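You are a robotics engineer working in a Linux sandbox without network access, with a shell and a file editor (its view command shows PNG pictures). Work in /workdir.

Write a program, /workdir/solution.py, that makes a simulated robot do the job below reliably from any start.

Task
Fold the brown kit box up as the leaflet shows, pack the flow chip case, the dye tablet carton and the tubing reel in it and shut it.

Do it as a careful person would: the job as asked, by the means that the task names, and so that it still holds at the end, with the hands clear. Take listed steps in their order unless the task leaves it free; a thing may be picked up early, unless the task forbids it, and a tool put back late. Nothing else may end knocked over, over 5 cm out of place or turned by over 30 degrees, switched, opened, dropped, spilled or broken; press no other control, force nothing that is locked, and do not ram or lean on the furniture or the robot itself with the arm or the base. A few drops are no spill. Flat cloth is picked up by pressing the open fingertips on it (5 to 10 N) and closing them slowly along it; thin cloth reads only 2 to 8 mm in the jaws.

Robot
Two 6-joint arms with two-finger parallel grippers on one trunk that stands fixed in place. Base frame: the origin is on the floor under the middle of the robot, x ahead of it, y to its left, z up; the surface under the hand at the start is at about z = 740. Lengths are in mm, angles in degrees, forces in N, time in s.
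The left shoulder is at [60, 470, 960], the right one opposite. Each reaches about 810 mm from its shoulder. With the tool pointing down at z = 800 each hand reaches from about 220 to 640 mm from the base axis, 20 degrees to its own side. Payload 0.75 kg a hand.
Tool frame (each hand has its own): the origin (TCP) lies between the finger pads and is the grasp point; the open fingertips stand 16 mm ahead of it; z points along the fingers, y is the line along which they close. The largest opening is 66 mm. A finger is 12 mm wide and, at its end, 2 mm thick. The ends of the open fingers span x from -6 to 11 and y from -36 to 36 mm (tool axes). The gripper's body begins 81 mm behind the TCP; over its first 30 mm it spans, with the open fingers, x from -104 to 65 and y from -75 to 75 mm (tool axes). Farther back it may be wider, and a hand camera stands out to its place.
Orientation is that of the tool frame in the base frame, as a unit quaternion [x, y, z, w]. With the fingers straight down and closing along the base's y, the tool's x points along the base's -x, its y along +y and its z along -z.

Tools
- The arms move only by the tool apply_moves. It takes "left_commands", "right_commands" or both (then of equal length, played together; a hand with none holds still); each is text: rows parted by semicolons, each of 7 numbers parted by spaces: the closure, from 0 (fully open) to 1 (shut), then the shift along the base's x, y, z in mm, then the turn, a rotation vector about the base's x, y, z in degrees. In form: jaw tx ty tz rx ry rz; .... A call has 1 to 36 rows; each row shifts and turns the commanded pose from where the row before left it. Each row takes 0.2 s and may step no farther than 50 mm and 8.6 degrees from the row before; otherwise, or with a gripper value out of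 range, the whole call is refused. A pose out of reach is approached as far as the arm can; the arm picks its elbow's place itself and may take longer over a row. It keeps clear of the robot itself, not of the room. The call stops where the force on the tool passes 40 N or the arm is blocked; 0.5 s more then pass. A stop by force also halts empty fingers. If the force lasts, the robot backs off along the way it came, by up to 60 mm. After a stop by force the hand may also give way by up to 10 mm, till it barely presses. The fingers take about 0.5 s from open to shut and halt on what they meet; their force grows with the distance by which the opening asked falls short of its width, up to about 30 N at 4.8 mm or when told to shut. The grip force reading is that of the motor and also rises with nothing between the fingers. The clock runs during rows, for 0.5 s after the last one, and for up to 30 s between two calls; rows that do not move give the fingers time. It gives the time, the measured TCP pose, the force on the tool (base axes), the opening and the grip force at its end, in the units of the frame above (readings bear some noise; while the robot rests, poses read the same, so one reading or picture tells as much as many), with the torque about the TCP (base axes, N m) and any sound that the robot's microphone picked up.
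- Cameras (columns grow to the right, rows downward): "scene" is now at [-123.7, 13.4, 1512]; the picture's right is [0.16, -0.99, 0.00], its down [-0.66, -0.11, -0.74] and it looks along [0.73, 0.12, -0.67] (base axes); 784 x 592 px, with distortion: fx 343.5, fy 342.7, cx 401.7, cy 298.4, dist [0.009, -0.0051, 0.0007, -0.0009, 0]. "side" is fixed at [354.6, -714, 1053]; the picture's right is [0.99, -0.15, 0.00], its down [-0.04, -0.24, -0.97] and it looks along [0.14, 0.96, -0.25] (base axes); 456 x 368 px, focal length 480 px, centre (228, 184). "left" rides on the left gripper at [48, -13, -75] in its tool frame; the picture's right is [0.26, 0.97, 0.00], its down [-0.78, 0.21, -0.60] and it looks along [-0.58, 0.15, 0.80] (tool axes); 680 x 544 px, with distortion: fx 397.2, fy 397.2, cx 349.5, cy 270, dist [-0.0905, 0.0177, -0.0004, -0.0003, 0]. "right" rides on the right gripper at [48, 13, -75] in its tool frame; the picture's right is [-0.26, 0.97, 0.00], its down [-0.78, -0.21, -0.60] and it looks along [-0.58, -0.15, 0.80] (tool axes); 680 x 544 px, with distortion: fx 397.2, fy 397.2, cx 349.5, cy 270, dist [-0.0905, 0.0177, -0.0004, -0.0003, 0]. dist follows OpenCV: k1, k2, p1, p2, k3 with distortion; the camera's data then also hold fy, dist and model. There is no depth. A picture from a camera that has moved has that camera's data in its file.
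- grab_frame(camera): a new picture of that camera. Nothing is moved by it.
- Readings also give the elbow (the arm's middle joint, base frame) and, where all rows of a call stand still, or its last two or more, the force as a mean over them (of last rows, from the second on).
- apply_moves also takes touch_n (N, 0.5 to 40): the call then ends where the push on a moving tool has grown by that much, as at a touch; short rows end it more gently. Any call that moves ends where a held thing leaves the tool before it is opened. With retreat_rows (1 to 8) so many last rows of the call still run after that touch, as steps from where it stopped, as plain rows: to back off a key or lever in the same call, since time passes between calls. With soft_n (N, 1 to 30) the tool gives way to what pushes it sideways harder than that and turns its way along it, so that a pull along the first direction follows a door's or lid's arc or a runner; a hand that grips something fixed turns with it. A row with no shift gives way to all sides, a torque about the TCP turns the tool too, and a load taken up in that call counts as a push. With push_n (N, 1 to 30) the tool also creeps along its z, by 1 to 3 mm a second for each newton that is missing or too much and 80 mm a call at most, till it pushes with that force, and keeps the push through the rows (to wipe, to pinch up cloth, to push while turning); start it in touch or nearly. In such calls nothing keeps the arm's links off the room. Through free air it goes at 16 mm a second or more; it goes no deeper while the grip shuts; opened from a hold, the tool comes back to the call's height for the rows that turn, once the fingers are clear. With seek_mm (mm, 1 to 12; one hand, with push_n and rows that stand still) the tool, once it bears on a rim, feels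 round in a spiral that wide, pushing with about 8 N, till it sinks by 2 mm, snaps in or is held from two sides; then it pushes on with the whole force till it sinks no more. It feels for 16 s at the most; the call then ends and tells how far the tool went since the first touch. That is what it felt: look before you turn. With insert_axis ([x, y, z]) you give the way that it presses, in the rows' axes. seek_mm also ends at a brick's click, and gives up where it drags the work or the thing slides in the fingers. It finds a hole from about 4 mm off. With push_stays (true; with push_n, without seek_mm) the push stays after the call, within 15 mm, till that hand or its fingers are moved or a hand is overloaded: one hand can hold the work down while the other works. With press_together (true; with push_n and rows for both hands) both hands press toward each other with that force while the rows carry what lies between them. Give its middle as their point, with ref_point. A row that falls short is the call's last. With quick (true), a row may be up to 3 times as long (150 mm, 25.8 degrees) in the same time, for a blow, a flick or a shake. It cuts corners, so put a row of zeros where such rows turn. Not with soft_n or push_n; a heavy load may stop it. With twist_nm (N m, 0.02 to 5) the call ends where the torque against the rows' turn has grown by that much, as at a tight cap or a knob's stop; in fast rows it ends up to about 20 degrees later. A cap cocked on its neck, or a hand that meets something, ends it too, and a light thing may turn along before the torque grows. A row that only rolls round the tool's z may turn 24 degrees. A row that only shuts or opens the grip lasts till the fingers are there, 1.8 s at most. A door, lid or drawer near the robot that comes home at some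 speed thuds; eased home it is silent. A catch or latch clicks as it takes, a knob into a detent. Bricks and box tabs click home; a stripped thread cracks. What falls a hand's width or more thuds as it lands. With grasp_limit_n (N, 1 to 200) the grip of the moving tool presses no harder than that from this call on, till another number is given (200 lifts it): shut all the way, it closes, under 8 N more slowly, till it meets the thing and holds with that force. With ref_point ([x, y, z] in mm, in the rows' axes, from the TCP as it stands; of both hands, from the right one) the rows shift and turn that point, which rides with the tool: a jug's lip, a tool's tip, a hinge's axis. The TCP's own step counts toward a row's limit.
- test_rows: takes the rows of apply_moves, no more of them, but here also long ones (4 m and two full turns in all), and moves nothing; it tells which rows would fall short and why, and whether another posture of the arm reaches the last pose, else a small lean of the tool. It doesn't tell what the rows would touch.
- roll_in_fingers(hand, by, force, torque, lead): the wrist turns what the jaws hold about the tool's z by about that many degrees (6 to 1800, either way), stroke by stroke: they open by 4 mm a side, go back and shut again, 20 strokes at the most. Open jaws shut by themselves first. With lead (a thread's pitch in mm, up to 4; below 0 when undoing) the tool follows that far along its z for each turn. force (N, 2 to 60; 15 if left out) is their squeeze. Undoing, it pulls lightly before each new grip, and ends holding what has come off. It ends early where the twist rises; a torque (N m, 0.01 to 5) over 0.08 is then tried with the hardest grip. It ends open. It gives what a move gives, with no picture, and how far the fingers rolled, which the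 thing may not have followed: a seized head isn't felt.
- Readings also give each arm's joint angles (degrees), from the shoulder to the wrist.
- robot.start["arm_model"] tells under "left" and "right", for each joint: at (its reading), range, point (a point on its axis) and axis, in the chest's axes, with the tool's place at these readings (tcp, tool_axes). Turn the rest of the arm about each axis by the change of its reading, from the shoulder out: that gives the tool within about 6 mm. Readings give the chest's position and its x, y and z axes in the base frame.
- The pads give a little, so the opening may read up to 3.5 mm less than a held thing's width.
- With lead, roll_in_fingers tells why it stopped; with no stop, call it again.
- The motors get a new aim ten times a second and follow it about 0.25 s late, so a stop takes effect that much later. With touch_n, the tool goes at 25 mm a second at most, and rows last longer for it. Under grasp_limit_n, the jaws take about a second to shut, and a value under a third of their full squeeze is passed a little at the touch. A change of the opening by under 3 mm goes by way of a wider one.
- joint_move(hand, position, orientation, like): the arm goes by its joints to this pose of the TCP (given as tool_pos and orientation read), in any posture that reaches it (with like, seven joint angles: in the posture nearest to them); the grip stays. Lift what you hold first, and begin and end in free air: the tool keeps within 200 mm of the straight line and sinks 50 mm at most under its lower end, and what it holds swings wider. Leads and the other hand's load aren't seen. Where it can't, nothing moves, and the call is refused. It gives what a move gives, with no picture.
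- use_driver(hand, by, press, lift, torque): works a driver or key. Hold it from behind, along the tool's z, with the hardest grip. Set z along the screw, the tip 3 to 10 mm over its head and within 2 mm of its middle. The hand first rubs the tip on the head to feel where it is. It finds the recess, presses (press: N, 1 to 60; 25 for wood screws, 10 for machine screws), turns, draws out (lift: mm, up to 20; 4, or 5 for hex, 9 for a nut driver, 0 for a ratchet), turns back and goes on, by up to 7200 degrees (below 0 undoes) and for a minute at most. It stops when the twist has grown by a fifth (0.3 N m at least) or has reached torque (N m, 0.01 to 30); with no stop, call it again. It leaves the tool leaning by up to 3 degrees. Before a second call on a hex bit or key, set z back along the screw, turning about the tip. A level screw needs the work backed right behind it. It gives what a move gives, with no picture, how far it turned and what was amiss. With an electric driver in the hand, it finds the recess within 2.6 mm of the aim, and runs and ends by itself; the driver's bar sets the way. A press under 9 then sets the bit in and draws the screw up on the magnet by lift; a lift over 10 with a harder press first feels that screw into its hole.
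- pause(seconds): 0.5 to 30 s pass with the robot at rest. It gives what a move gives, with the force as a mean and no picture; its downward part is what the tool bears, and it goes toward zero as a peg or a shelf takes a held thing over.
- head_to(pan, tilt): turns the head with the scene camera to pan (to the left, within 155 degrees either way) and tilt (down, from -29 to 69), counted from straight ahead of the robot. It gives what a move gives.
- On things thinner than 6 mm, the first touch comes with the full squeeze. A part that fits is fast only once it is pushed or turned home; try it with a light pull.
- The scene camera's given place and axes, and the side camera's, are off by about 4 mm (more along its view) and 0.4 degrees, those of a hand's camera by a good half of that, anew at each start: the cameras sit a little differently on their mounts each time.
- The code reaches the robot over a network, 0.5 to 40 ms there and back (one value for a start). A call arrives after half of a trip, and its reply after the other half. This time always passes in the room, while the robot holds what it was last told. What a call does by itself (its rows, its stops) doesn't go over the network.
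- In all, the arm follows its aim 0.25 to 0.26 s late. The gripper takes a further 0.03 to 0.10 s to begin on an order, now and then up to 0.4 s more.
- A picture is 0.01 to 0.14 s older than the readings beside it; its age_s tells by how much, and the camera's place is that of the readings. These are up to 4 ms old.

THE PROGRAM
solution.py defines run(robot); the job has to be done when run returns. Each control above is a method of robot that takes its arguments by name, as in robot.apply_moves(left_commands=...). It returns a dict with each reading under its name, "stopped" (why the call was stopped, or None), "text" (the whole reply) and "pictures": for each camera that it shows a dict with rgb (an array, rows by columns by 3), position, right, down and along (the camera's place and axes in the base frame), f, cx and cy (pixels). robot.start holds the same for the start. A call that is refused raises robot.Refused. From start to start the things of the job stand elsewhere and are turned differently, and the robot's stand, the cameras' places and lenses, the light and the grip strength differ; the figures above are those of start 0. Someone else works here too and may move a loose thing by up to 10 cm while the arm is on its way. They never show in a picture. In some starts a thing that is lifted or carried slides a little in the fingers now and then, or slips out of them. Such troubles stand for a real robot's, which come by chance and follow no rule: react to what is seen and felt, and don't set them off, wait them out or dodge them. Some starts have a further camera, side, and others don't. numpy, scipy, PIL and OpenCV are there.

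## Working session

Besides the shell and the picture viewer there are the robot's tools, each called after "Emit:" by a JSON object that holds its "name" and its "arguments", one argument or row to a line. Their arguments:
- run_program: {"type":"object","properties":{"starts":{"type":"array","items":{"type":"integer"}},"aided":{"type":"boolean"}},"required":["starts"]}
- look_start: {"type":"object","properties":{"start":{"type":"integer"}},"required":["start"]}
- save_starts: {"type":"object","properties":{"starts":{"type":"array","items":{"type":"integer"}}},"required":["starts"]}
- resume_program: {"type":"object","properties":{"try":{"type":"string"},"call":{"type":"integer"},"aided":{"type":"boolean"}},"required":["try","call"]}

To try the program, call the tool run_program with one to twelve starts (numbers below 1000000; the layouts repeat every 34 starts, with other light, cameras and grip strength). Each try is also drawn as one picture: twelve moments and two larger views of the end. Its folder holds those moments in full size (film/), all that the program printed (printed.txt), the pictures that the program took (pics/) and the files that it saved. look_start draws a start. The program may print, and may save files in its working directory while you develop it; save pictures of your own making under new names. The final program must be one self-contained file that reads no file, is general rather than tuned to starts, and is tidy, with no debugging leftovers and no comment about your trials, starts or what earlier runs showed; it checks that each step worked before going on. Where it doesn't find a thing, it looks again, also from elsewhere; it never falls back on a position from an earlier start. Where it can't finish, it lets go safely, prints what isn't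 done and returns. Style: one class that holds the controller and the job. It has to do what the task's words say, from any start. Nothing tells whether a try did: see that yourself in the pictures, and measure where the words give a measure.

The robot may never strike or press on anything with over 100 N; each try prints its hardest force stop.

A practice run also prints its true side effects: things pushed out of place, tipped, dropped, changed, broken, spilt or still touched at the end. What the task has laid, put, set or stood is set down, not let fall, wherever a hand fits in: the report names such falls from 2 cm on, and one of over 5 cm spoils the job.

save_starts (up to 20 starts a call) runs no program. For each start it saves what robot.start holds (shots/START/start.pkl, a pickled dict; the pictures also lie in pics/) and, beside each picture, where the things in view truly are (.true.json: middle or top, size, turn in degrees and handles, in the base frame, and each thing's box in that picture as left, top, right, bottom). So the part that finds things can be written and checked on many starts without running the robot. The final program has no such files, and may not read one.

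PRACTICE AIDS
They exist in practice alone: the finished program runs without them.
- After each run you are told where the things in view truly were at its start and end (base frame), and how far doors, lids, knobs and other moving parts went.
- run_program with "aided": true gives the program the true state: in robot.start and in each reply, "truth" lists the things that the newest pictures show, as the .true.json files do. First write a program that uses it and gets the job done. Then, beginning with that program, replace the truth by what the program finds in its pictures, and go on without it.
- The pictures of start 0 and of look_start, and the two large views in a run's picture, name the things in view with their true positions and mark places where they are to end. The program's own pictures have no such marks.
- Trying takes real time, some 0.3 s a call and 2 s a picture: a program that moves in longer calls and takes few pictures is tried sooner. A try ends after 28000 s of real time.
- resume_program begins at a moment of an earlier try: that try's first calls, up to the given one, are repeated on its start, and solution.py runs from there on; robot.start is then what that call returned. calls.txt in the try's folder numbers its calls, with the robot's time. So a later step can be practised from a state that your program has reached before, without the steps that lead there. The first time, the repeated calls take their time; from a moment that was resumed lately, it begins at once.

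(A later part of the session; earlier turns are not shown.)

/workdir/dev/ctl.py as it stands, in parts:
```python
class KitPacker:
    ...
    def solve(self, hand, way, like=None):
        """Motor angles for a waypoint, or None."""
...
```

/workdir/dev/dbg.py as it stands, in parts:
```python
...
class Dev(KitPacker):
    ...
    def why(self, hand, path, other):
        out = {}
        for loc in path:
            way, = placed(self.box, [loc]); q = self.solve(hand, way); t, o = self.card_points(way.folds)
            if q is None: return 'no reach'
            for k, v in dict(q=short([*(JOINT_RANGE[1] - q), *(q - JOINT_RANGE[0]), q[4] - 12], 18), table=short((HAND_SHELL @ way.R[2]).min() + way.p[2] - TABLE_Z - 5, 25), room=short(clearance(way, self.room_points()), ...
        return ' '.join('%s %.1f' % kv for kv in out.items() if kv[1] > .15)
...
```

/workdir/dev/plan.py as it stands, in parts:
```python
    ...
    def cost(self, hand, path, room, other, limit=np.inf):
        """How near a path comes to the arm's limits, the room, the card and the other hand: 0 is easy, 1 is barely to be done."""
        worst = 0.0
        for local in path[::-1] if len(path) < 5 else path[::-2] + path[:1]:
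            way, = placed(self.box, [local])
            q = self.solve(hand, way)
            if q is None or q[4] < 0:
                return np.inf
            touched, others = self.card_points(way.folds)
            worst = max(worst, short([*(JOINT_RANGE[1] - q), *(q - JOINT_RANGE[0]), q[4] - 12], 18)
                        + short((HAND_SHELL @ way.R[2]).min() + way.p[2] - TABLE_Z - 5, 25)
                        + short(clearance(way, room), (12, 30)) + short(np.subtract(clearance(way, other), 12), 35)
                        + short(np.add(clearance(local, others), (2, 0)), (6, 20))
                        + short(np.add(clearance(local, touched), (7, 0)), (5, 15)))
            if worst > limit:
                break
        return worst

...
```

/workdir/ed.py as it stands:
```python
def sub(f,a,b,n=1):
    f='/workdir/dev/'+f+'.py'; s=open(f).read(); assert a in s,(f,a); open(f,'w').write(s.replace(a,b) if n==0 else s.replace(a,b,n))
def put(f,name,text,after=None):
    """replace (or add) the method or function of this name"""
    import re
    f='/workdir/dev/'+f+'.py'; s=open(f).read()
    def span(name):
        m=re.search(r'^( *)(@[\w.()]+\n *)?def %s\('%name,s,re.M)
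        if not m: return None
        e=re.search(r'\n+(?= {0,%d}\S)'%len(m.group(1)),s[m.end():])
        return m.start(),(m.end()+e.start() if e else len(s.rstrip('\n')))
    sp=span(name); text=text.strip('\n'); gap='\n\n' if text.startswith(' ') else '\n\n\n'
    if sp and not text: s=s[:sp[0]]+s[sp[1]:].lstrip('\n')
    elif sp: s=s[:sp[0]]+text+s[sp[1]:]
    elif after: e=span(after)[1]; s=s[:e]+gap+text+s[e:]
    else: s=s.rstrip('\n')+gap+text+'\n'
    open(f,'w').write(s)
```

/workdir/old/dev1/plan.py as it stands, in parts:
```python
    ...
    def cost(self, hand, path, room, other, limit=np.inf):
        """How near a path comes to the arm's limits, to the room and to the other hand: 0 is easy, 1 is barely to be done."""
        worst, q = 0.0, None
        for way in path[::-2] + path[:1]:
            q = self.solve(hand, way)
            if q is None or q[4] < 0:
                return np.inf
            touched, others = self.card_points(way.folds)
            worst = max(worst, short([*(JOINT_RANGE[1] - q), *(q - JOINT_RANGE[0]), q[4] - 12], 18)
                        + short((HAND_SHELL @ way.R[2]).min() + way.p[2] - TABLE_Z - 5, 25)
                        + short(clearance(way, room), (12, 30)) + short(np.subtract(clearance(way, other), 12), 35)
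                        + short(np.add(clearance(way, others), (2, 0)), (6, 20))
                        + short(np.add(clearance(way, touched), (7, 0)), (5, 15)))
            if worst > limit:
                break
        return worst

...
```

```bash
cd /workdir && cat > p.py <<'P'
from ed import *
sub('plan','''        worst = 0.0
        for local in''','''        worst, q = 0.0, None
        for local in''')
sub('plan','''            q = self.solve(hand, way)
            if q is None or q[4] < 0:''','''            q, after = self.solve(hand, way), q
            if q is None or q[4] < 0 or after is not None and len(path) > 4 and np.abs(q - after).max() > 90:''')
P
python3 p.py; cat cmap.py | head -40; export OMP_NUM_THREADS=1; W=900 python3 dry.py 19 7
```

```text
# cost of every step for box poses: cmap.py leaflet_x "x,y,yaw ..." [steps]
import sys,os,pickle,numpy as np,multiprocessing as mp
src=''.join(open('dev/'+f+'.py').read() for f in ('kin','ctl','vis','plan','job','main','dbg'))
st=pickle.load(open('shots/2/start.pkl','rb')); os.chdir('/tmp/dry'); exec(src)
class R: Refused=Exception; start=st
class Got(Exception): pass
class D(Dev):
    def arrange(s,hands,work,hold,held):
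        s.angles.update(held); p=s.team(hands,work,hold)
        raise Got(p.cost,(s.why(p.hand,p.path,carry(s.box,hand_points(p.hold[-1])))+' | '+s.why(OTHER[p.hand],p.hold,NOWHERE)+' '+p.hand+str(np.round(p.values))) if p.hand else '')
S=lambda a:{'side+':a,'side-':a}; FD=dict(FRONT_DONE,lid=28); BE=dict(FD,**{'bear+':92,'bear-':92}); W=lambda a,b:{'wing+':a,'wing-':b}
STEPS={'cock':({},lambda d:d.cock_lid(70)),'s+':({'lid':38},lambda d:d.start_side('side+')),'s-':({'lid':32,'side+':35},lambda d:d.start_side('side-')),
'f+':(dict(S(35),lid=28),lambda d:d.fold_side('side+',146)),'f-':({'side+':83,'side-':35,'lid':28},lambda d:d.fold_side('side-',146)),
'e+':(dict(S(83),lid=28),lambda d:d.fold_ear('fear+',150)),'e-':({**S(83),'lid':28,'fear+':88},lambda d:d.fold_ear('fear-',150)),
'fr':({**S(83),'lid':28,'fear+':88,'fear-':88},lambda d:d.raise_front()),'roll':({**S(83),'lid':28,'fear+':88,'fear-':88,'front':48,'top':10,'inner':8},lambda d:d.roll_over()),
'b+':(FD,lambda d:d.fold_ear('bear+',160)),'b-':({**FD,'bear+':92},lambda d:d.fold_ear('bear-',160)),
'W+':({**BE,**W(49,49),'flap':35},lambda d:d.fold_on_lid('wing+',152)),'W-':({**BE,**W(92,49),'flap':35,'lid':20},lambda d:d.fold_on_lid('wing-',152)),
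'F':({**BE,**W(92,92),'flap':35,'lid':17},lambda d:d.fold_on_lid('flap',114)),'back':({**BE,**W(92,92),'flap':68,'lid':14},lambda d:d.raise_back())}
for t,A in (('l',{'lid':28}),('h',{'back':36,'lid':24})):
    for m,s in (('+',1),('-',-1)):
        STEPS[t+m]=({**BE,**A},lambda d,m=m,s=s:d.lead_panel('wing'+m,24,[np.sort([s*26,s*30,s*33]),np.sort([s*45,s*75,s*95])],{'wing'+m:90},{'wing'+m:50}))
    STEPS[t+'f']=({**BE,**A,**W(49,49)},lambda d:d.lead_panel('flap',20,[(-20,0,20),(-40,0,40)],{'back':5,'lid':20,'flap':75},{'back':5,'lid':20,'flap':40}))
def pk(d,n,at):
    p=d.choose(HANDS,*d.carrying(n,flat(*at),d.box@flat(*SLOTS[n],12,0),False),tries=600); raise Got(p.cost,d.why(p.hand,p.path,NOWHERE)+' '+p.hand+str(np.round(p.values)))
for n,at in zip(SLOTS,((450,-420,749,0),(450,400,749,30),(450,400,749,100))): STEPS['p'+n[0]]=({**BE,**W(92,92),'flap':68,'back':36,'lid':24},lambda d,n=n,at=at:pk(d,n,at))
STEPS['shut']=({**BE,**W(92,92),'flap':68,'back':36,'lid':24},lambda d:d.shut())
for k in ('l+','l-','lf'): del STEPS[k]
names=sys.argv[3].split() if len(sys.argv)>3 else list(STEPS)
def job(p):
    out=[]
    for n in names:
        d=D(R); d.leaflet=np.array([(int(sys.argv[1])+h*.26,y,740+h) for h in range(0,297,20) for y in range(-200,251,20)]); d.box=flat(p[0],p[1],740,p[2]); d.angles.update(STEPS[n][0])
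        try: STEPS[n][1](d)
        except Got as g: out.append(g.args)
    return out
P=[tuple(map(int,a.split(','))) for a in sys.argv[2].split()]
print(' '*12,' '.join(names))
for p,o in zip(P,mp.Pool(2).imap(job,P)):
    print(*p,':',' '.join('%d'%min(10*c,99) for c,w in o))
    if len(sys.argv)>4: print('\n'.join('   %s %s'%(n,w) for n,(c,w) in zip(names,o) if c>.5))
19 (136s): @380,60,180 start_:side+<1.7 28,0,0> raise_:<1.0 0,35,0> lead_p:wing-<3.8 -84,-35,0> [lead_p:wing- SETBACK no reach to [[427.0, -] [lead_p:wing- SETBACK no reach to [[427.0, -] [lead_p:wing- SETBACK no reach to [[427.0, -] [lead_p:wing- SETBACK no reach to [[427.0, -] [lead_p:wing- SETBACK no reach to [[427.0, -] [lead_p:wing- EXC RuntimeError('the wing- panel does not stay folded') [('fold', 1550), ('fold_lid', 1620)]]
7 (137s): @390,-60,0 raise_:<1.0 0,0,12> [lead_p:wing+ SETBACK no reach to [[466.0, 7] [lead_p:wing+ SETBACK no reach to [[466.0, 7] [lead_p:wing+ SETBACK no reach to [[465.0, 7] [lead_p:wing+ SETBACK no reach to [[465.0, 7] [lead_p:wing+ SETBACK no reach to [[466.0, 7] [lead_p:wing+ EXC RuntimeError('the wing+ panel does not stay folded') [('fold', 1550), ('fold_lid', 1620)]]
```

```bash
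cd /workdir && wc -l dev/*.py && ls
```

```text
  178 dev/ctl.py
  121 dev/dbg.py
  296 dev/job.py
  401 dev/kin.py
  270 dev/main.py
  213 dev/plan.py
   21 dev/util.py
  291 dev/vis.py
 1791 total
a1.py
a2.py
a3.py
a4.py
a5.py
a6.py
a7.py
a8.py
build.py
cmap.py
dev
dry.py
e10.py
e11.py
e12.py
e13.py
e14.py
e15.py
e16.py
e17.py
e18.py
e19.py
e20.py
e21.py
e22.py
e23.py
e3.py
e4.py
e5.py
e6.py
e7.py
e8.py
e9.py
ed.py
exp1.py
exp2.py
fit.pkl
geo.py
half.py
last.sh
lg.py
lib.py
mont.py
n.sh
old
ov.py
p.py
p2.py
pic.py
pics
plot.py
pos.py
prof.py
runs
shots
solution.py
start0
t1.py
t10.py
t11.py
t12.py
t13.py
t14.py
t2.py
t3.py
t4.py
t5.py
t6.py
t7.py
t8.py
t9.py
```

```bash
cd /workdir && cat dev/kin.py dev/ctl.py
```

```text
import contextlib
import functools
import itertools
import math
import pickle
import re
import time
from collections import namedtuple

import cv2
import numpy as np
from scipy.optimize import least_squares
from scipy.spatial import KDTree
from scipy.spatial.transform import Rotation

HANDS = ("left", "right")
SIDE = {"left": 1.0, "right": -1.0}
OTHER = {"left": "right", "right": "left"}
EX, EY, EZ = np.eye(3)
SHOULDER = {"left": np.array([60.0, 470.0, 960.0]), "right": np.array([60.0, -470.0, 960.0])}
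UPPER_ARM = np.array([59.55, 0.0, 300.0])
FOREARM, WRIST_TO_TCP = 300.0, 199.8
TIP = np.array([3.0, 0.0, 16.0])
TIP_WIDTH, TIP_THICKNESS = 9.5, 2.0
JOINT_AXES = (EZ, EY, EY, EZ, EY, EZ)
LINK_MASSES = ((1, (20, 0, 200), 0.8), (2, (0, 0, 110), 0.32), (3, (0, 0, -50), 0.41), (5, (0, 0, 83), 0.71))
OPENING = 66.0
DOWN = np.diag([-1.0, 1.0, -1.0])
JOINT_RANGE = np.array([[-170, -100, 20, -170, -100, -171], [170, 68, 170, 170, 123, 171]])
# How far each motor lags, in degrees: against its way, that per N m of load, per N m of weight, and at all times.
LEAD = np.array([[0.28, 0.1, 0.1, 0.08, 0.1, 0.25], [0, 0.105, 0.11, 0, 0, 0],
                 [0, -0.16, -0.21, -1.0, -0.5, 0], [0.0] * 6])
LEAD_SPREAD = np.array([[0.1, 0.08, 0.08, 0.04, 0.04, 0.08], [1e-3, 0.025, 0.03, 1e-3, 1e-3, 1e-3],
                        [1e-3, 0.04, 0.06, 0.5, 0.5, 1e-3], [0.06, 0.15, 0.15, 0.06, 0.06, 0.06]])
STIFFNESS = np.array([1.7, 4.4, 3.6, 1.4, 1.4, 0.3])  # N m per degree
# Likely errors of the joints' readings, the arms' stands, the three cameras' mounts and the blank's place.
ERROR_SPREAD = np.array([3.0] * 12 + [3.0, 3.0, 0.7, 0.2, 0.2] * 2 + ([2.0] * 3 + [0.25] * 3) * 2
                        + [5.0] * 3 + [0.4] * 3 + [20.0, 20.0, 3.0, 5.0])

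# A waypoint: the point between the fingers' ends, the tool's axes, the opening, the force to exert and the
# angles that the creases under the hand then have.
Way = namedtuple("Way", "p R opening force folds", defaults=(OPENING, np.zeros(3), {}))
# A working hand's path, the values that it was made from, and the path by which the other hand takes hold first.
Plan = namedtuple("Plan", "cost hand path values hold", defaults=(None,) * 4)
EASY, HARDEST = 0.9, 3.0
NOWHERE = np.zeros((0, 3))
LEANS = [(-48, 0, 48), (-48, 0, 48), (-100, 0, 100)]
# The hand from that point: how the fingers widen, their length, and the boxes of rail, bracket, camera and wrist.
FLARE, FINGER = 0.4, 97.0
HAND = np.array([[(-33, -75, -130), (27, 75, -97)], [(-107, -25, -151), (-33, 25, -100)],
                 [(27, -36, -125), (74, 36, -78)], [(-38, -35, -250), (32, 35, -130)]], float)

TABLE_Z, CARD = 740.0, 3.0
CREASE = 160.0  # N mm that it takes to fold a long crease
SET = 0.57  # the share of a fold that stays when the card springs back
SIZES = {"flow chip case": np.array([84.0, 36, 18]), "dye tablet carton": np.array([66.0, 38, 19]),
         "tubing reel": np.array([50.0, 50, 19])}
HUES = {"flow chip case": 218, "dye tablet carton": 3, "tubing reel": 51}
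OUTLINE = [(0, -182.9), (27, -182.9), (29, -185.9), (60, -185.9), (62, -182.9), (76, -182.9), (78.9, -134),
           (84, -132.7), (120.7, -132.7), (130.8, -112.5), (130.8, -73), (132.7, -73), (132.7, 73), (130.8, 73),
           (130.8, 112.6), (120.7, 132.8), (84, 132.8), (78.3, 134.2), (92.9, 140.6), (106.4, 156.1),
           (120.2, 181.8), (120.2, 248.5), (78.9, 264.8), (79, 270.5), (72.8, 270.7), (60.6, 314.7), (0, 314.7)]
OUTLINE = np.array(OUTLINE + [(-u, v) for u, v in OUTLINE[-2:0:-1]], float)
LEAFLET_WIDTH, LEAFLET_HEIGHT, LEAFLET_LEAN = 420.0, 297.0, 0.26
SLOTS = {"tubing reel": (41, -15), "flow chip case": (-23, 26), "dye tablet carton": (-28, -23)}
WORK_ZONE = np.array([(-170, -235, 0), (170, -235, 0), (170, 300, 0), (110, 450, 0), (-110, 450, 0), (-170, 300, 0)])
CAMERAS = ("scene",) + HANDS
GAZES = [(0, 55), (25, 55), (-25, 55), (0, 40)]
CELL = 4.0
TOP_VIEW = np.stack(np.meshgrid(np.arange(100, 1000, CELL), np.arange(-700, 700, CELL), TABLE_Z, indexing="ij"), -1)[:, :, 0]

# A panel of the blank: its parent, a point of its crease, the way it extends from there and its corners, all flat.
Panel = namedtuple("Panel", "parent crease outward corners")
PANELS = {
    "base": Panel(None, (0, 0), (0, 1), [(-81.5, -76.5), (81.5, -76.5), (81.5, 76.5), (-81.5, 76.5)]),
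    "front": Panel("base", (0, -76.5), (0, -1), [(83, -76.5), (-83, -76.5), (-83, -127.6), (83, -127.6)]),
    "top": Panel("front", (0, -127.6), (0, -1), [(79, -127.6), (-79, -127.6), (-79, -134.4), (79, -134.4)]),
    "inner": Panel("top", (0, -134.4), (0, -1), [(79, -134.4), (-79, -134.4), (-76, -182.9), (76, -182.9)]),
    "back": Panel("base", (0, 76.5), (0, 1), [(-83, 76.5), (83, 76.5), (83, 127.6), (-83, 127.6)]),
    "lid": Panel("back", (0, 127.6), (0, 1), [(-78, 127.6), (78, 127.6), (78, 270.5), (-78, 270.5)]),
    "flap": Panel("lid", (0, 270.5), (0, 1), [(-72.8, 270.5), (72.8, 270.5), (60.6, 314.7), (-60.6, 314.7)]),
}
PANELS.update({
    name + mark: Panel(parent.format(mark), (s * crease[0], crease[1]), (s * outward[0], outward[1]),
                       [(s * u, v) for u, v in corners[::s]])
    for name, parent, crease, outward, corners in (
        ("side", "base", (81.5, 0), (1, 0), [(81.5, 73), (81.5, -73), (132.7, -73), (132.7, 73)]),
        ("fear", "side{}", (107, -73.2), (0, -1),
         [(130.8, -73.2), (84, -73.2), (84, -132.7), (120.7, -132.7), (130.8, -112.5)]),
        ("bear", "side{}", (107, 73.2), (0, 1),
         [(84, 73.2), (130.8, 73.2), (130.8, 112.5), (120.7, 132.7), (84, 132.7)]),
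        ("wing", "lid", (77.1, 200), (1, 0),
         [(77.1, 265.5), (77.1, 133.7), (92.9, 140.6), (106.4, 156.1), (120.2, 181.8), (120.2, 248.5)]))
    for s, mark in ((1, "+"), (-1, "-"))})


# The creases that move when one of them is folded.
CHAINS = {"front": ("front", "inner", "top"), **dict.fromkeys(("back", "lid", "flap"), ("back", "lid", "flap"))}
FRONT_DONE = dict.fromkeys(("side+", "side-", "fear+", "fear-", "front", "top", "inner"), 90.0)


def unit(v):
    v = np.asarray(v, float)
    return v / math.sqrt(v @ v)


def turn(axis, degrees):
    return cv2.Rodrigues(unit(axis) * math.radians(degrees))[0]


def pose(R=np.eye(3), p=(0, 0, 0)):
    T = np.eye(4)
    T[:3, :3], T[:3, 3] = R, p
    return T


def inverse(T):
    return pose(T[:3, :3].T, -T[:3, :3].T @ T[:3, 3])


def carry(T, points):
    return np.asarray(points, float) @ T[:3, :3].T + T[:3, 3]


def rotvec(R):
    return Rotation.from_matrix(R).as_rotvec(degrees=True)


def from_rotvec(v):
    return cv2.Rodrigues(np.radians(np.asarray(v, float)))[0]


def arm_frames(hand, q):
    """Frames of the six joints and of the TCP at the joint angles q."""
    frames, T = [], pose(p=SHOULDER[hand])
    for axis, offset, angle in zip(JOINT_AXES, (0 * EZ, 0 * EZ, UPPER_ARM, FOREARM * EZ, 0 * EZ, 0 * EZ), q):
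        T = T @ pose(turn(axis, angle), offset)
        frames.append(T)
    return frames + [T @ pose(p=WRIST_TO_TCP * EZ)]


def arm_angles(hand, T, like=(0, 0, 0, 0, 90, 0)):
    """Joint angles that put the TCP at T, in the posture nearest to like; None beyond the reach."""
    w = T[:3, 3] - WRIST_TO_TCP * T[:3, 2] - SHOULDER[hand]
    upper, far = np.linalg.norm(UPPER_ARM), np.linalg.norm(w)
    c = (far ** 2 - upper ** 2 - FOREARM ** 2) / (2 * upper * FOREARM)
    if abs(c) > 1:
        return None
    bend, crook = math.acos(c), math.atan2(UPPER_ARM[0], UPPER_ARM[2])
    lean = math.atan2(math.hypot(w[0], w[1]), w[2]) - math.atan2(FOREARM * math.sin(bend), upper + FOREARM * c)
    q = np.degrees([math.atan2(w[1], w[0]), lean - crook, bend + crook])
    M = (turn(EZ, q[0]) @ turn(EY, q[1] + q[2])).T @ T[:3, :3]
    wrist = np.degrees([math.atan2(M[1, 2], M[0, 2]), math.acos(np.clip(M[2, 2], -1, 1)),
                        math.atan2(M[2, 1], -M[2, 0])])
    flipped = wrap(wrist * [1, -1, 1] + [180, 0, 180])
    return np.concatenate([q, min(wrist, flipped, key=lambda a: np.abs(a[:2] - like[3:5]) @ [1, 2])])


def joint_torques(q, force=np.zeros(3)):
    """The torques, in N m, that the arm's weight and that a force at the fingers' ends put on the joints."""
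    frames = np.array(arm_frames("left", q))
    axes = np.einsum("nij,nj->ni", frames[:6, :3, :3], JOINT_AXES)

    def of(link, point, load):
        return np.cross(axes, carry(frames[link], point) - frames[:6, :3, 3]) @ load * (np.arange(6) <= link) / 1000

    return sum(of(link, centre, -9.81 * mass * EZ) for link, centre, mass in LINK_MASSES), of(6, TIP, force)


def wrap(degrees):
    return (np.asarray(degrees, float) + 180) % 360 - 180


def facing(along, closing):
    """Tool axes with the fingers pointing along and closing along the other of two unit vectors at a right angle."""
    (a, b, c), (d, e, f) = closing, along
    return np.array([(b * f - c * e, a, d), (c * d - a * f, b, e), (a * e - b * d, c, f)])


def project(cam, points):
    """Pixels of points in a camera's picture."""
    P = carry(inverse(cam["T"]), points)
    depth = np.maximum(P[..., 2], 1e-3)
    x, y = np.clip(P[..., 0] / depth, -1.6, 1.6), np.clip(P[..., 1] / depth, -1.6, 1.6)
    k1, k2, p1, p2, _ = cam["dist"]
    r = x * x + y * y
    g = 1 + k1 * r + k2 * r * r
    u = x * g + 2 * p1 * x * y + p2 * (r + 2 * x * x)
    v = y * g + p1 * (r + 2 * y * y) + 2 * p2 * x * y
    return np.stack([cam["f"] * u + cam["cx"], cam["fy"] * v + cam["cy"]], -1)


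def on_level(cam, pixels, z):
    """Where the rays through these pixels meet the level plane at the height z."""
    K = np.array([[cam["f"], 0, cam["cx"]], [0, cam["fy"], cam["cy"]], [0, 0, 1]])
    xy = cv2.undistortPoints(np.asarray(pixels, float).reshape(-1, 1, 2), K, cam["dist"]).reshape(-1, 2)
    rays = np.column_stack([xy, np.ones(len(xy))]) @ cam["T"][:3, :3].T
    return cam["T"][:3, 3] + rays * ((z - cam["T"][2, 3]) / rays[:, 2:])


def nudged(T, x):
    """T shifted by x[:3] and turned by x[3:], both in its own axes."""
    return T @ pose(from_rotvec(x[3:6]), x[:3])


def difference(A, B):
    """The nudge that takes A to B."""
    D = inverse(A) @ B
    return np.concatenate([D[:3, 3], rotvec(D[:3, :3])])


def panel_frame(name, angles):
    """The frame that takes the flat blank's points on this panel to where they are in the folded box.

    The base lies on the table, or the lid does if the angles say that the box is tipped."""
    panel = PANELS[name]
    if panel.parent is None:
        return inverse(panel_frame("lid", {**angles, "tipped": 0})) if angles.get("tipped") else np.eye(4)
    return panel_frame(panel.parent, angles) @ creased(name, angles.get(name, 0.0))


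@functools.lru_cache(4000)
def creased(name, angle):
    panel = PANELS[name]
    pivot, R = np.array([*panel.crease, CARD / 2]), turn([panel.outward[1], -panel.outward[0], 0], angle)
    return pose(R, pivot - R @ pivot)


def hinge_frame(name, angles):
    """A frame on a panel's crease: x is where the unfolded panel points, y lies along the crease, z is the way it folds."""
    panel = PANELS[name]
    x = np.array([*panel.outward, 0.0])
    return panel_frame(panel.parent, angles) @ pose(np.column_stack([x, np.cross(EZ, x), EZ]), [*panel.crease, CARD / 2])


def spoke(angle):
    """The direction, in a hinge's frame, of a panel folded by this angle."""
    return np.array([math.cos(math.radians(angle)), 0.0, math.sin(math.radians(angle))])


def steps(first, last, most):
    """From first to last in equal steps of at most this size."""
    return np.linspace(first, last, max(math.ceil(np.abs(np.subtract(last, first)).max() / most), 1) + 1)


def rim(corners, spacing):
    """Points round a polygon."""
    corners = np.asarray(corners, float)
    return np.vstack([steps(a, b, spacing)[1:] for a, b in zip(corners, np.roll(corners, -1, 0))])


def shell(low, high, spacing):
    """Points on the faces of a box."""
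    grid = np.stack(np.meshgrid(*[steps(a, b, spacing) for a, b in zip(low, high)]), -1).reshape(-1, 3)
    return grid[(np.isclose(grid, low) | np.isclose(grid, high)).any(1)]


RIMS = {name: rim([(*corner, CARD / 2) for corner in panel.corners], 7) for name, panel in PANELS.items()}
SLABS = np.array([[(*panel.corners[k % len(panel.corners)], z, 1) for k in range(6) for z in (0, CARD)] for panel in PANELS.values()])
CUT_EDGES = np.array([(k, *(a + b) / 2, 1, *b, 1) for k, (name, points) in enumerate(RIMS.items())
                      for a, b in zip(points, np.roll(points, -1, 0))
                      if all(abs(((a + b)[:2] / 2 - panel.crease) @ panel.outward) > 1.5
                             for other, panel in PANELS.items() if name in (other, panel.parent))])
MAP_ORIGIN = 192.5
PANEL_MAPS = np.array([cv2.fillPoly(np.zeros((512, 512), np.uint8), [np.int32(np.add(panel.corners, MAP_ORIGIN))], 1)
                       for panel in PANELS.values()])
PLATE = shell((110, -560, 770), (180, 560, 843), 25)
HAND_SHELL = np.vstack([shell(low, high, 40) for low, high in HAND])


def finger_corners(way, depths):
    """The corners of both fingers at these distances from their ends."""
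    return np.array([(sx * min(TIP_WIDTH / 2 + FLARE * d, 30), sy * (way.opening / 2 + TIP_THICKNESS + FLARE * d), -d)
                     for d in depths for sx in (-1, 1) for sy in (-1, 1)]) @ way.R.T + way.p


def hand_points(way):
    return np.vstack([HAND_SHELL @ way.R.T + way.p, finger_corners(way, (0, 25, 50, 75))])


def clearance(way, points):
    """About how far the fingers and the rest of the hand are from the nearest of these points."""
    P = (points - way.p) @ way.R
    P = P[np.abs(P + [15, 0, 115]).max(1) < 170]
    x, y, d = np.abs(P[:, 0]), np.abs(P[:, 1]) - way.opening / 2, -P[:, 2]
    wide = (np.maximum(y - TIP_THICKNESS, x - TIP_WIDTH / 2) - FLARE * d) / math.hypot(1, FLARE)
    fingers = np.maximum.reduce([wide, -y, x - 30, -d, d - FINGER])
    beyond = np.maximum(HAND[:, :1] - P, P - HAND[:, 1:])
    body = np.linalg.norm(np.maximum(beyond, 0), axis=2) + np.minimum(beyond.max(2), 0)
    return fingers.min(initial=99), body.min(initial=99)


def short(value, wanted):
    """A penalty that is 0 from the wanted margin on, and 1 where none is left."""
    return np.sum(np.maximum(1 - np.divide(value, wanted), 0) ** 2)


def between(a, b, t):
    return Way(a.p + t * (b.p - a.p), from_rotvec(t * rotvec(b.R @ a.R.T)) @ a.R,
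               a.opening + t * (b.opening - a.opening), a.force + t * (b.force - a.force))


def drawn(way, by, opening):
    """The waypoint drawn back along the fingers."""
    return Way(way.p - by * way.R[:, 2], way.R, opening, folds=way.folds)


def raised(way, by):
    return shifted(way, by * EZ)


@functools.lru_cache(600)
def folded_rims(angles, folds):
    """Points on the edges of the panels named in folds and on those of the others, in the box's axes."""
    folds = dict(folds)
    rims = {name: carry(panel_frame(name, {**dict(angles), **folds}), RIMS[name]) for name in PANELS}
    return tuple(np.vstack([np.zeros((0, 3))] + [rims[name] for name in PANELS if (name in folds) == touched])
                 for touched in (True, False))


def jaws(H, point, face, lean, flip, opening, finger=0, force=(0, 0, 0), folds=None):
    """A waypoint in a hinge's frame, with the fingers' faces parallel to a panel that is folded by the angle face.

    The hand leans along the crease. At point ends the finger behind the fold (-1), the one ahead (1) or their middle."""
    up, ahead, tipped = spoke(face), spoke(face + 90), spoke(lean)
    R = facing(-tipped[0] * up - tipped[2] * EY, flip * ahead)
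    p = point - finger * ahead * opening / 2 + up * abs(tipped[2]) * TIP_WIDTH / 2
    return Way(carry(H, p), H[:3, :3] @ R, opening, H[:3, :3] @ force, folds or {})


def lowest(way):
    """The height at which the fingers end."""
    return finger_corners(way, [0])[:, 2].min()


def placed(T, path):
    """A path that is given in the frame T, in the base frame."""
    return [way._replace(p=carry(T, way.p), R=T[:3, :3] @ way.R, force=T[:3, :3] @ way.force) for way in path]


def shifted(way, by):
    return Way(way.p + by, way.R, way.opening, folds=way.folds)


def flat(x, y, z, yaw):
    return pose(turn(EZ, yaw), (x, y, z))


def heading(T):
    return math.degrees(math.atan2(T[1, 0], T[0, 0]))


def slack(path):
    return [way._replace(force=np.zeros(3)) for way in path]


def leaning(flip, lean_x, lean_y, twist):
    """Tool axes that point down but for a lean about the base's x and y."""
    return from_rotvec([lean_x, lean_y, 0]) @ turn(EZ, twist + 90 * flip) @ DOWN


def climb(score, x, moves, rounds):
    """The nearby values with the best score, found by these moves, which are halved from round to round."""
    x, best = np.array(x, float), score(x)
    for k in range(rounds):
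        for _ in range(6):
            before = best
            for step in np.vstack([moves, -moves]) / 2 ** k:
                while (value := score(x + step)) > best:
                    x, best = x + step, value
            if best == before:
                break
    return x, best


def best_place(likeness, outline, yaws):
    """The frame in which a flat shape covers the most likeness in a top view, and the mean that it covers."""
    found = []
    for yaw in yaws:
        corners = outline @ turn(EZ, yaw)[:2, :2].T / CELL + 85
        stencil = cv2.fillPoly(np.zeros((171, 171), np.float32), [np.int32(16 * corners[:, ::-1])], 1, shift=4)
        cover = cv2.filter2D(likeness.astype(np.float32), -1, stencil / stencil.sum(), borderType=cv2.BORDER_CONSTANT)
        found.append((flat(*TOP_VIEW.reshape(-1, 3)[cover.argmax()], yaw), cover.max()))
    return max(found, key=lambda place: place[1])


def within(polygon, points):
    """How far inside a polygon on the table these points are; less than 0 outside it."""
    corners = np.ascontiguousarray(polygon[:, :2], np.float32)
    return np.array([cv2.pointPolygonTest(corners, (float(x), float(y)), True) for x, y, *_ in points])


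def footprint(box):
    return carry(box, np.pad(OUTLINE, ((0, 0), (0, 1))))


def corners_of(name):
    """The corners of a thing that is to be packed, from its middle."""
    half = SIZES[name] / 2
    plan = [spoke(a)[::2] for a in range(0, 360, 20)] if half[0] == half[1] else [(1, 1), (1, -1), (-1, -1), (-1, 1)]
    return np.array([(x, y, z) for x, y in plan for z in (-1, 1)]) * half


class KitPacker:
    """Controller of the two arms, and the job."""

    def __init__(self, robot):
        self.robot = robot
        self.reply = robot.start
        self.offset = {h: np.zeros(6) for h in HANDS}
        self.stand = {h: np.eye(4) for h in HANDS}
        self.mount = {h: np.zeros(6) for h in HANDS + ("scene",)}
        self.lead = {h: LEAD.copy() for h in HANDS}
        self.lags = {h: [] for h in HANDS}
        self.command, self.aim, self.posture, self.way, self.trim = {}, {}, {}, {}, {}
        for hand in HANDS:
            self.take_over(hand, self.reply[hand + "_opening"])
        self.box, self.angles = np.eye(4), dict.fromkeys(PANELS, 0.0)
        self.things, self.packed, self.table, self.leaflet = {}, set(), NOWHERE, NOWHERE
        self.rng, self.clicks, self.grey = np.random.default_rng(0), 0, {}

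    def call(self, control, **arguments):
        try:
            return getattr(self.robot, control)(**arguments)
        except self.robot.Refused as refusal:
            raise RuntimeError(f"{control} was refused: {refusal}") from None

    # ------------------------------------------------------------------ arms

    def read_pose(self, hand):
        return pose(Rotation.from_quat(self.reply[hand + "_orientation"]).as_matrix(), self.reply[hand + "_tool_pos"])

    def read_angles(self, hand):
        s = -SIDE[hand]
        told = np.delete(self.reply[hand + "_joint angles"], 2) * [s, 1, 1, s, 1, s]
        finer = arm_angles(hand, self.read_pose(hand), told)
        return finer if finer is not None and np.abs(finer - told).max() < 2 else told

    def tip(self, hand, q=None):
        """The calibrated frame midway between the ends of the fingers."""
        q = self.read_angles(hand) if q is None else q
        return self.stand[hand] @ arm_frames(hand, q + self.offset[hand])[-1] @ pose(p=TIP)

    def take_over(self, hand, opening):
        """Go on from where the hand is."""
        T = self.tip(hand)
        self.command[hand], self.posture[hand] = self.read_pose(hand), self.read_angles(hand)
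        self.aim[hand] = Way(T[:3, 3], T[:3, :3], opening)
        self.way[hand], self.trim[hand] = np.zeros(6), np.zeros(6)

    def solve(self, hand, way, like=None):
        """Motor angles for a waypoint, or None."""
        like = (0, 0, 0, 0, 90, 0) if like is None else like + self.offset[hand]
        q = arm_angles(hand, inverse(self.stand[hand]) @ pose(way.R, way.p - way.R @ TIP), like)
        if q is None:
            return None
        q = q - self.offset[hand]
        return q if np.all(q > JOINT_RANGE[0]) and np.all(q < JOINT_RANGE[1]) else None

    def rows(self, paths, pace):
        """Cut the hands' paths into rows of at most pace mm that are played together."""
        rows = {h: [] for h in paths}
        for k in range(max(map(len, paths.values()))):
            ends, count = {}, 1
            for hand, path in paths.items():
                whole = [self.aim[hand]] + list(path)
                ends[hand] = a, b = [whole[min(i, len(path))] for i in (k, k + 1)]
                count = max(count, np.linalg.norm(b.p - a.p) / pace, abs(b.opening - a.opening) / (1.5 * pace),
                            np.linalg.norm(rotvec(b.R @ a.R.T)) / min(7.0, 1 + pace / 2),
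                            np.linalg.norm(b.force - a.force) / 6)
            for hand in paths:
                rows[hand] += [between(*ends[hand], t) for t in steps(0, 1, 1.001 / count)[1:]]
        return rows

    def plan(self, paths, pace=30):
        """The commanded poses for these paths, or None if the arms cannot follow them.

        Each motor is aimed beyond its goal by what friction, the arm's weight and the force asked take up."""
        plans = {}
        for hand, rows in self.rows(paths, pace).items():
            q, sense, plans[hand] = self.posture[hand], self.way[hand], []
            for way in rows:
                goal = self.solve(hand, way, q)
                if goal is None or np.abs(goal - q).max() > 25:
                    return None
                goal = goal + self.trim[hand]
                q, sense = goal, np.clip(sense + (goal - q) / 0.05, -1, 1)
                weight, push = joint_torques(q, way.force)
                causes = [0.85 * sense, 0.85 * sense * np.abs(weight - push), weight, np.ones(6)]
                lead = (self.lead[hand] * causes).sum(0) + push / STIFFNESS
                plans[hand].append((arm_frames(hand, q + lead)[-1], way, q, sense))
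        return plans

    def spell(self, hand, plan):
        """The text of a plan's rows, which count as commanded from now on."""
        lines = []
        for T, self.aim[hand], self.posture[hand], self.way[hand] in plan:
            before = self.command[hand]
            shift, spin = T[:3, 3] - before[:3, 3], rotvec(T[:3, :3] @ before[:3, :3].T)
            shift *= 49.9 / max(np.linalg.norm(shift), 49.9)
            spin *= 8.5 / max(np.linalg.norm(spin), 8.5)
            row = np.round([1 - np.clip(self.aim[hand].opening / OPENING, 0, 1), *shift, *spin], 3)
            lines.append(" ".join(f"{v:.3f}" for v in row))
            self.command[hand] = pose(from_rotvec(row[4:]) @ before[:3, :3], before[:3, 3] + row[1:4])
        return "; ".join(lines)

    def move(self, paths, pace=30, **options):
        """Lead the hands through their waypoints. Card that slides out between the fingers does not end the move."""
        plans = self.plan(paths, pace)
        if plans is None:
            raise RuntimeError(f"no reach to {[np.round(path[-1].p).tolist() for path in paths.values()]}")
        while any(plans.values()):
            self.reply = self.call("apply_moves", **{h + "_commands": self.spell(h, plans[h][:36]) for h in plans}, **options)
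            self.clicks += self.reply.get("heard", "").count("click")
            done, stopped = 36, self.reply["stopped"] or "out of reach" * ("out of reach" in self.reply["text"])
            if "held thing" in stopped:
                self.note('stop', stopped[:30])
                for hand in HANDS:
                    self.anchor(hand)
                count = max(map(len, plans.values()))
                done = min(int((re.findall(r"row (\d+)", stopped) or [36])[0]), count - 1)
                plans = {h: plans.get(h) or self.plan({h: [self.aim[h]]})[h] * count for h in HANDS}
            elif stopped:
                for hand in HANDS:
                    self.take_over(hand, self.aim[hand].opening)
                raise RuntimeError("a move ended early: " + stopped)
            plans = {h: plan[done:] for h, plan in plans.items()}

    def learn_lag(self, hand):
        """Refit the lead to what the motors, at rest in free air, have lagged behind their commands."""
        q, before = self.read_angles(hand), self.lead[hand].copy()
        weight = joint_torques(q)[0]
        causes = [self.way[hand], self.way[hand] * np.abs(weight), weight, np.ones(6)]
        self.lags[hand].append(causes + [arm_angles(hand, self.command[hand], q) - q])
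        seen = np.array(self.lags[hand][-40:])
        for i in range(6):
            A, prior = seen[:, :4, i], np.diag((0.2 / LEAD_SPREAD[:, i]) ** 2)
            self.lead[hand][:, i] = np.linalg.solve(A.T @ A + prior, A.T @ seen[:, 4, i] + prior @ LEAD[:, i])
        self.lead[hand][:2] = np.maximum(self.lead[hand][:2], 0)
        change = ((before - self.lead[hand]) * causes).sum(0)
        self.trim[hand], self.posture[hand] = self.trim[hand] + change, self.posture[hand] + change

    def miss(self, hand):
        return self.tip(hand)[:3, 3] - self.aim[hand].p

    def correct(self, hand, gain, most):
        """Trim the later commands, by so many degrees at most, against what the motors now lack."""
        lack = self.solve(hand, self.aim[hand], self.posture[hand]) - self.read_angles(hand)
        self.trim[hand] = np.clip(self.trim[hand] + gain * lack, -most, most)

    def reach(self, hand, path, near=1.0):
        """Move through free air, slow down and come to rest this near to the goal."""
        self.trim[hand] = np.zeros(6)
        rows = [self.aim[hand]] + self.rows({hand: path}, 40)[hand]
        self.move({hand: rows[1:-1] + [between(*rows[-2:], t) for t in (0.5, 0.8, 0.95, 1)]}, 45)
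        self.learn_lag(hand)
        for _ in range(3):
            if np.linalg.norm(self.miss(hand)) > near:
                self.correct(hand, 0.8, 1.5)
                self.move({hand: rows[-1:]})

    def follow(self, hand, path, pace, most=0.8):
        """Go from waypoint to waypoint, making up for what the card holds the hand back."""
        for way in path:
            self.move({hand: [way]}, pace)
            self.correct(hand, 0.5, most)

    @staticmethod
    def park_pose(hand):
        """Out of the way, with the hand's camera looking at the middle of the table."""
        return Way(np.array([340.0, SIDE[hand] * 350, 980]), turn(EZ, -105 * SIDE[hand]) @ DOWN)

    def anchor(self, hand, q=None):
        """Command the arm to these joint angles, or to those that it has, so that later rows count from a known pose."""
        q = self.read_angles(hand) if q is None else q
        T, s = arm_frames(hand, q + self.lead[hand][2] * joint_torques(q)[0] + self.lead[hand][3])[-1], -SIDE[hand]
        self.reply = self.call("joint_move", hand=hand, like=np.insert(q * [s, 1, 1, s, 1, s], 2, 0).tolist(),
                               position=T[:3, 3].tolist(), orientation=Rotation.from_matrix(T[:3, :3]).as_quat().tolist())
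        self.command[hand], self.way[hand] = T, np.zeros(6)
```

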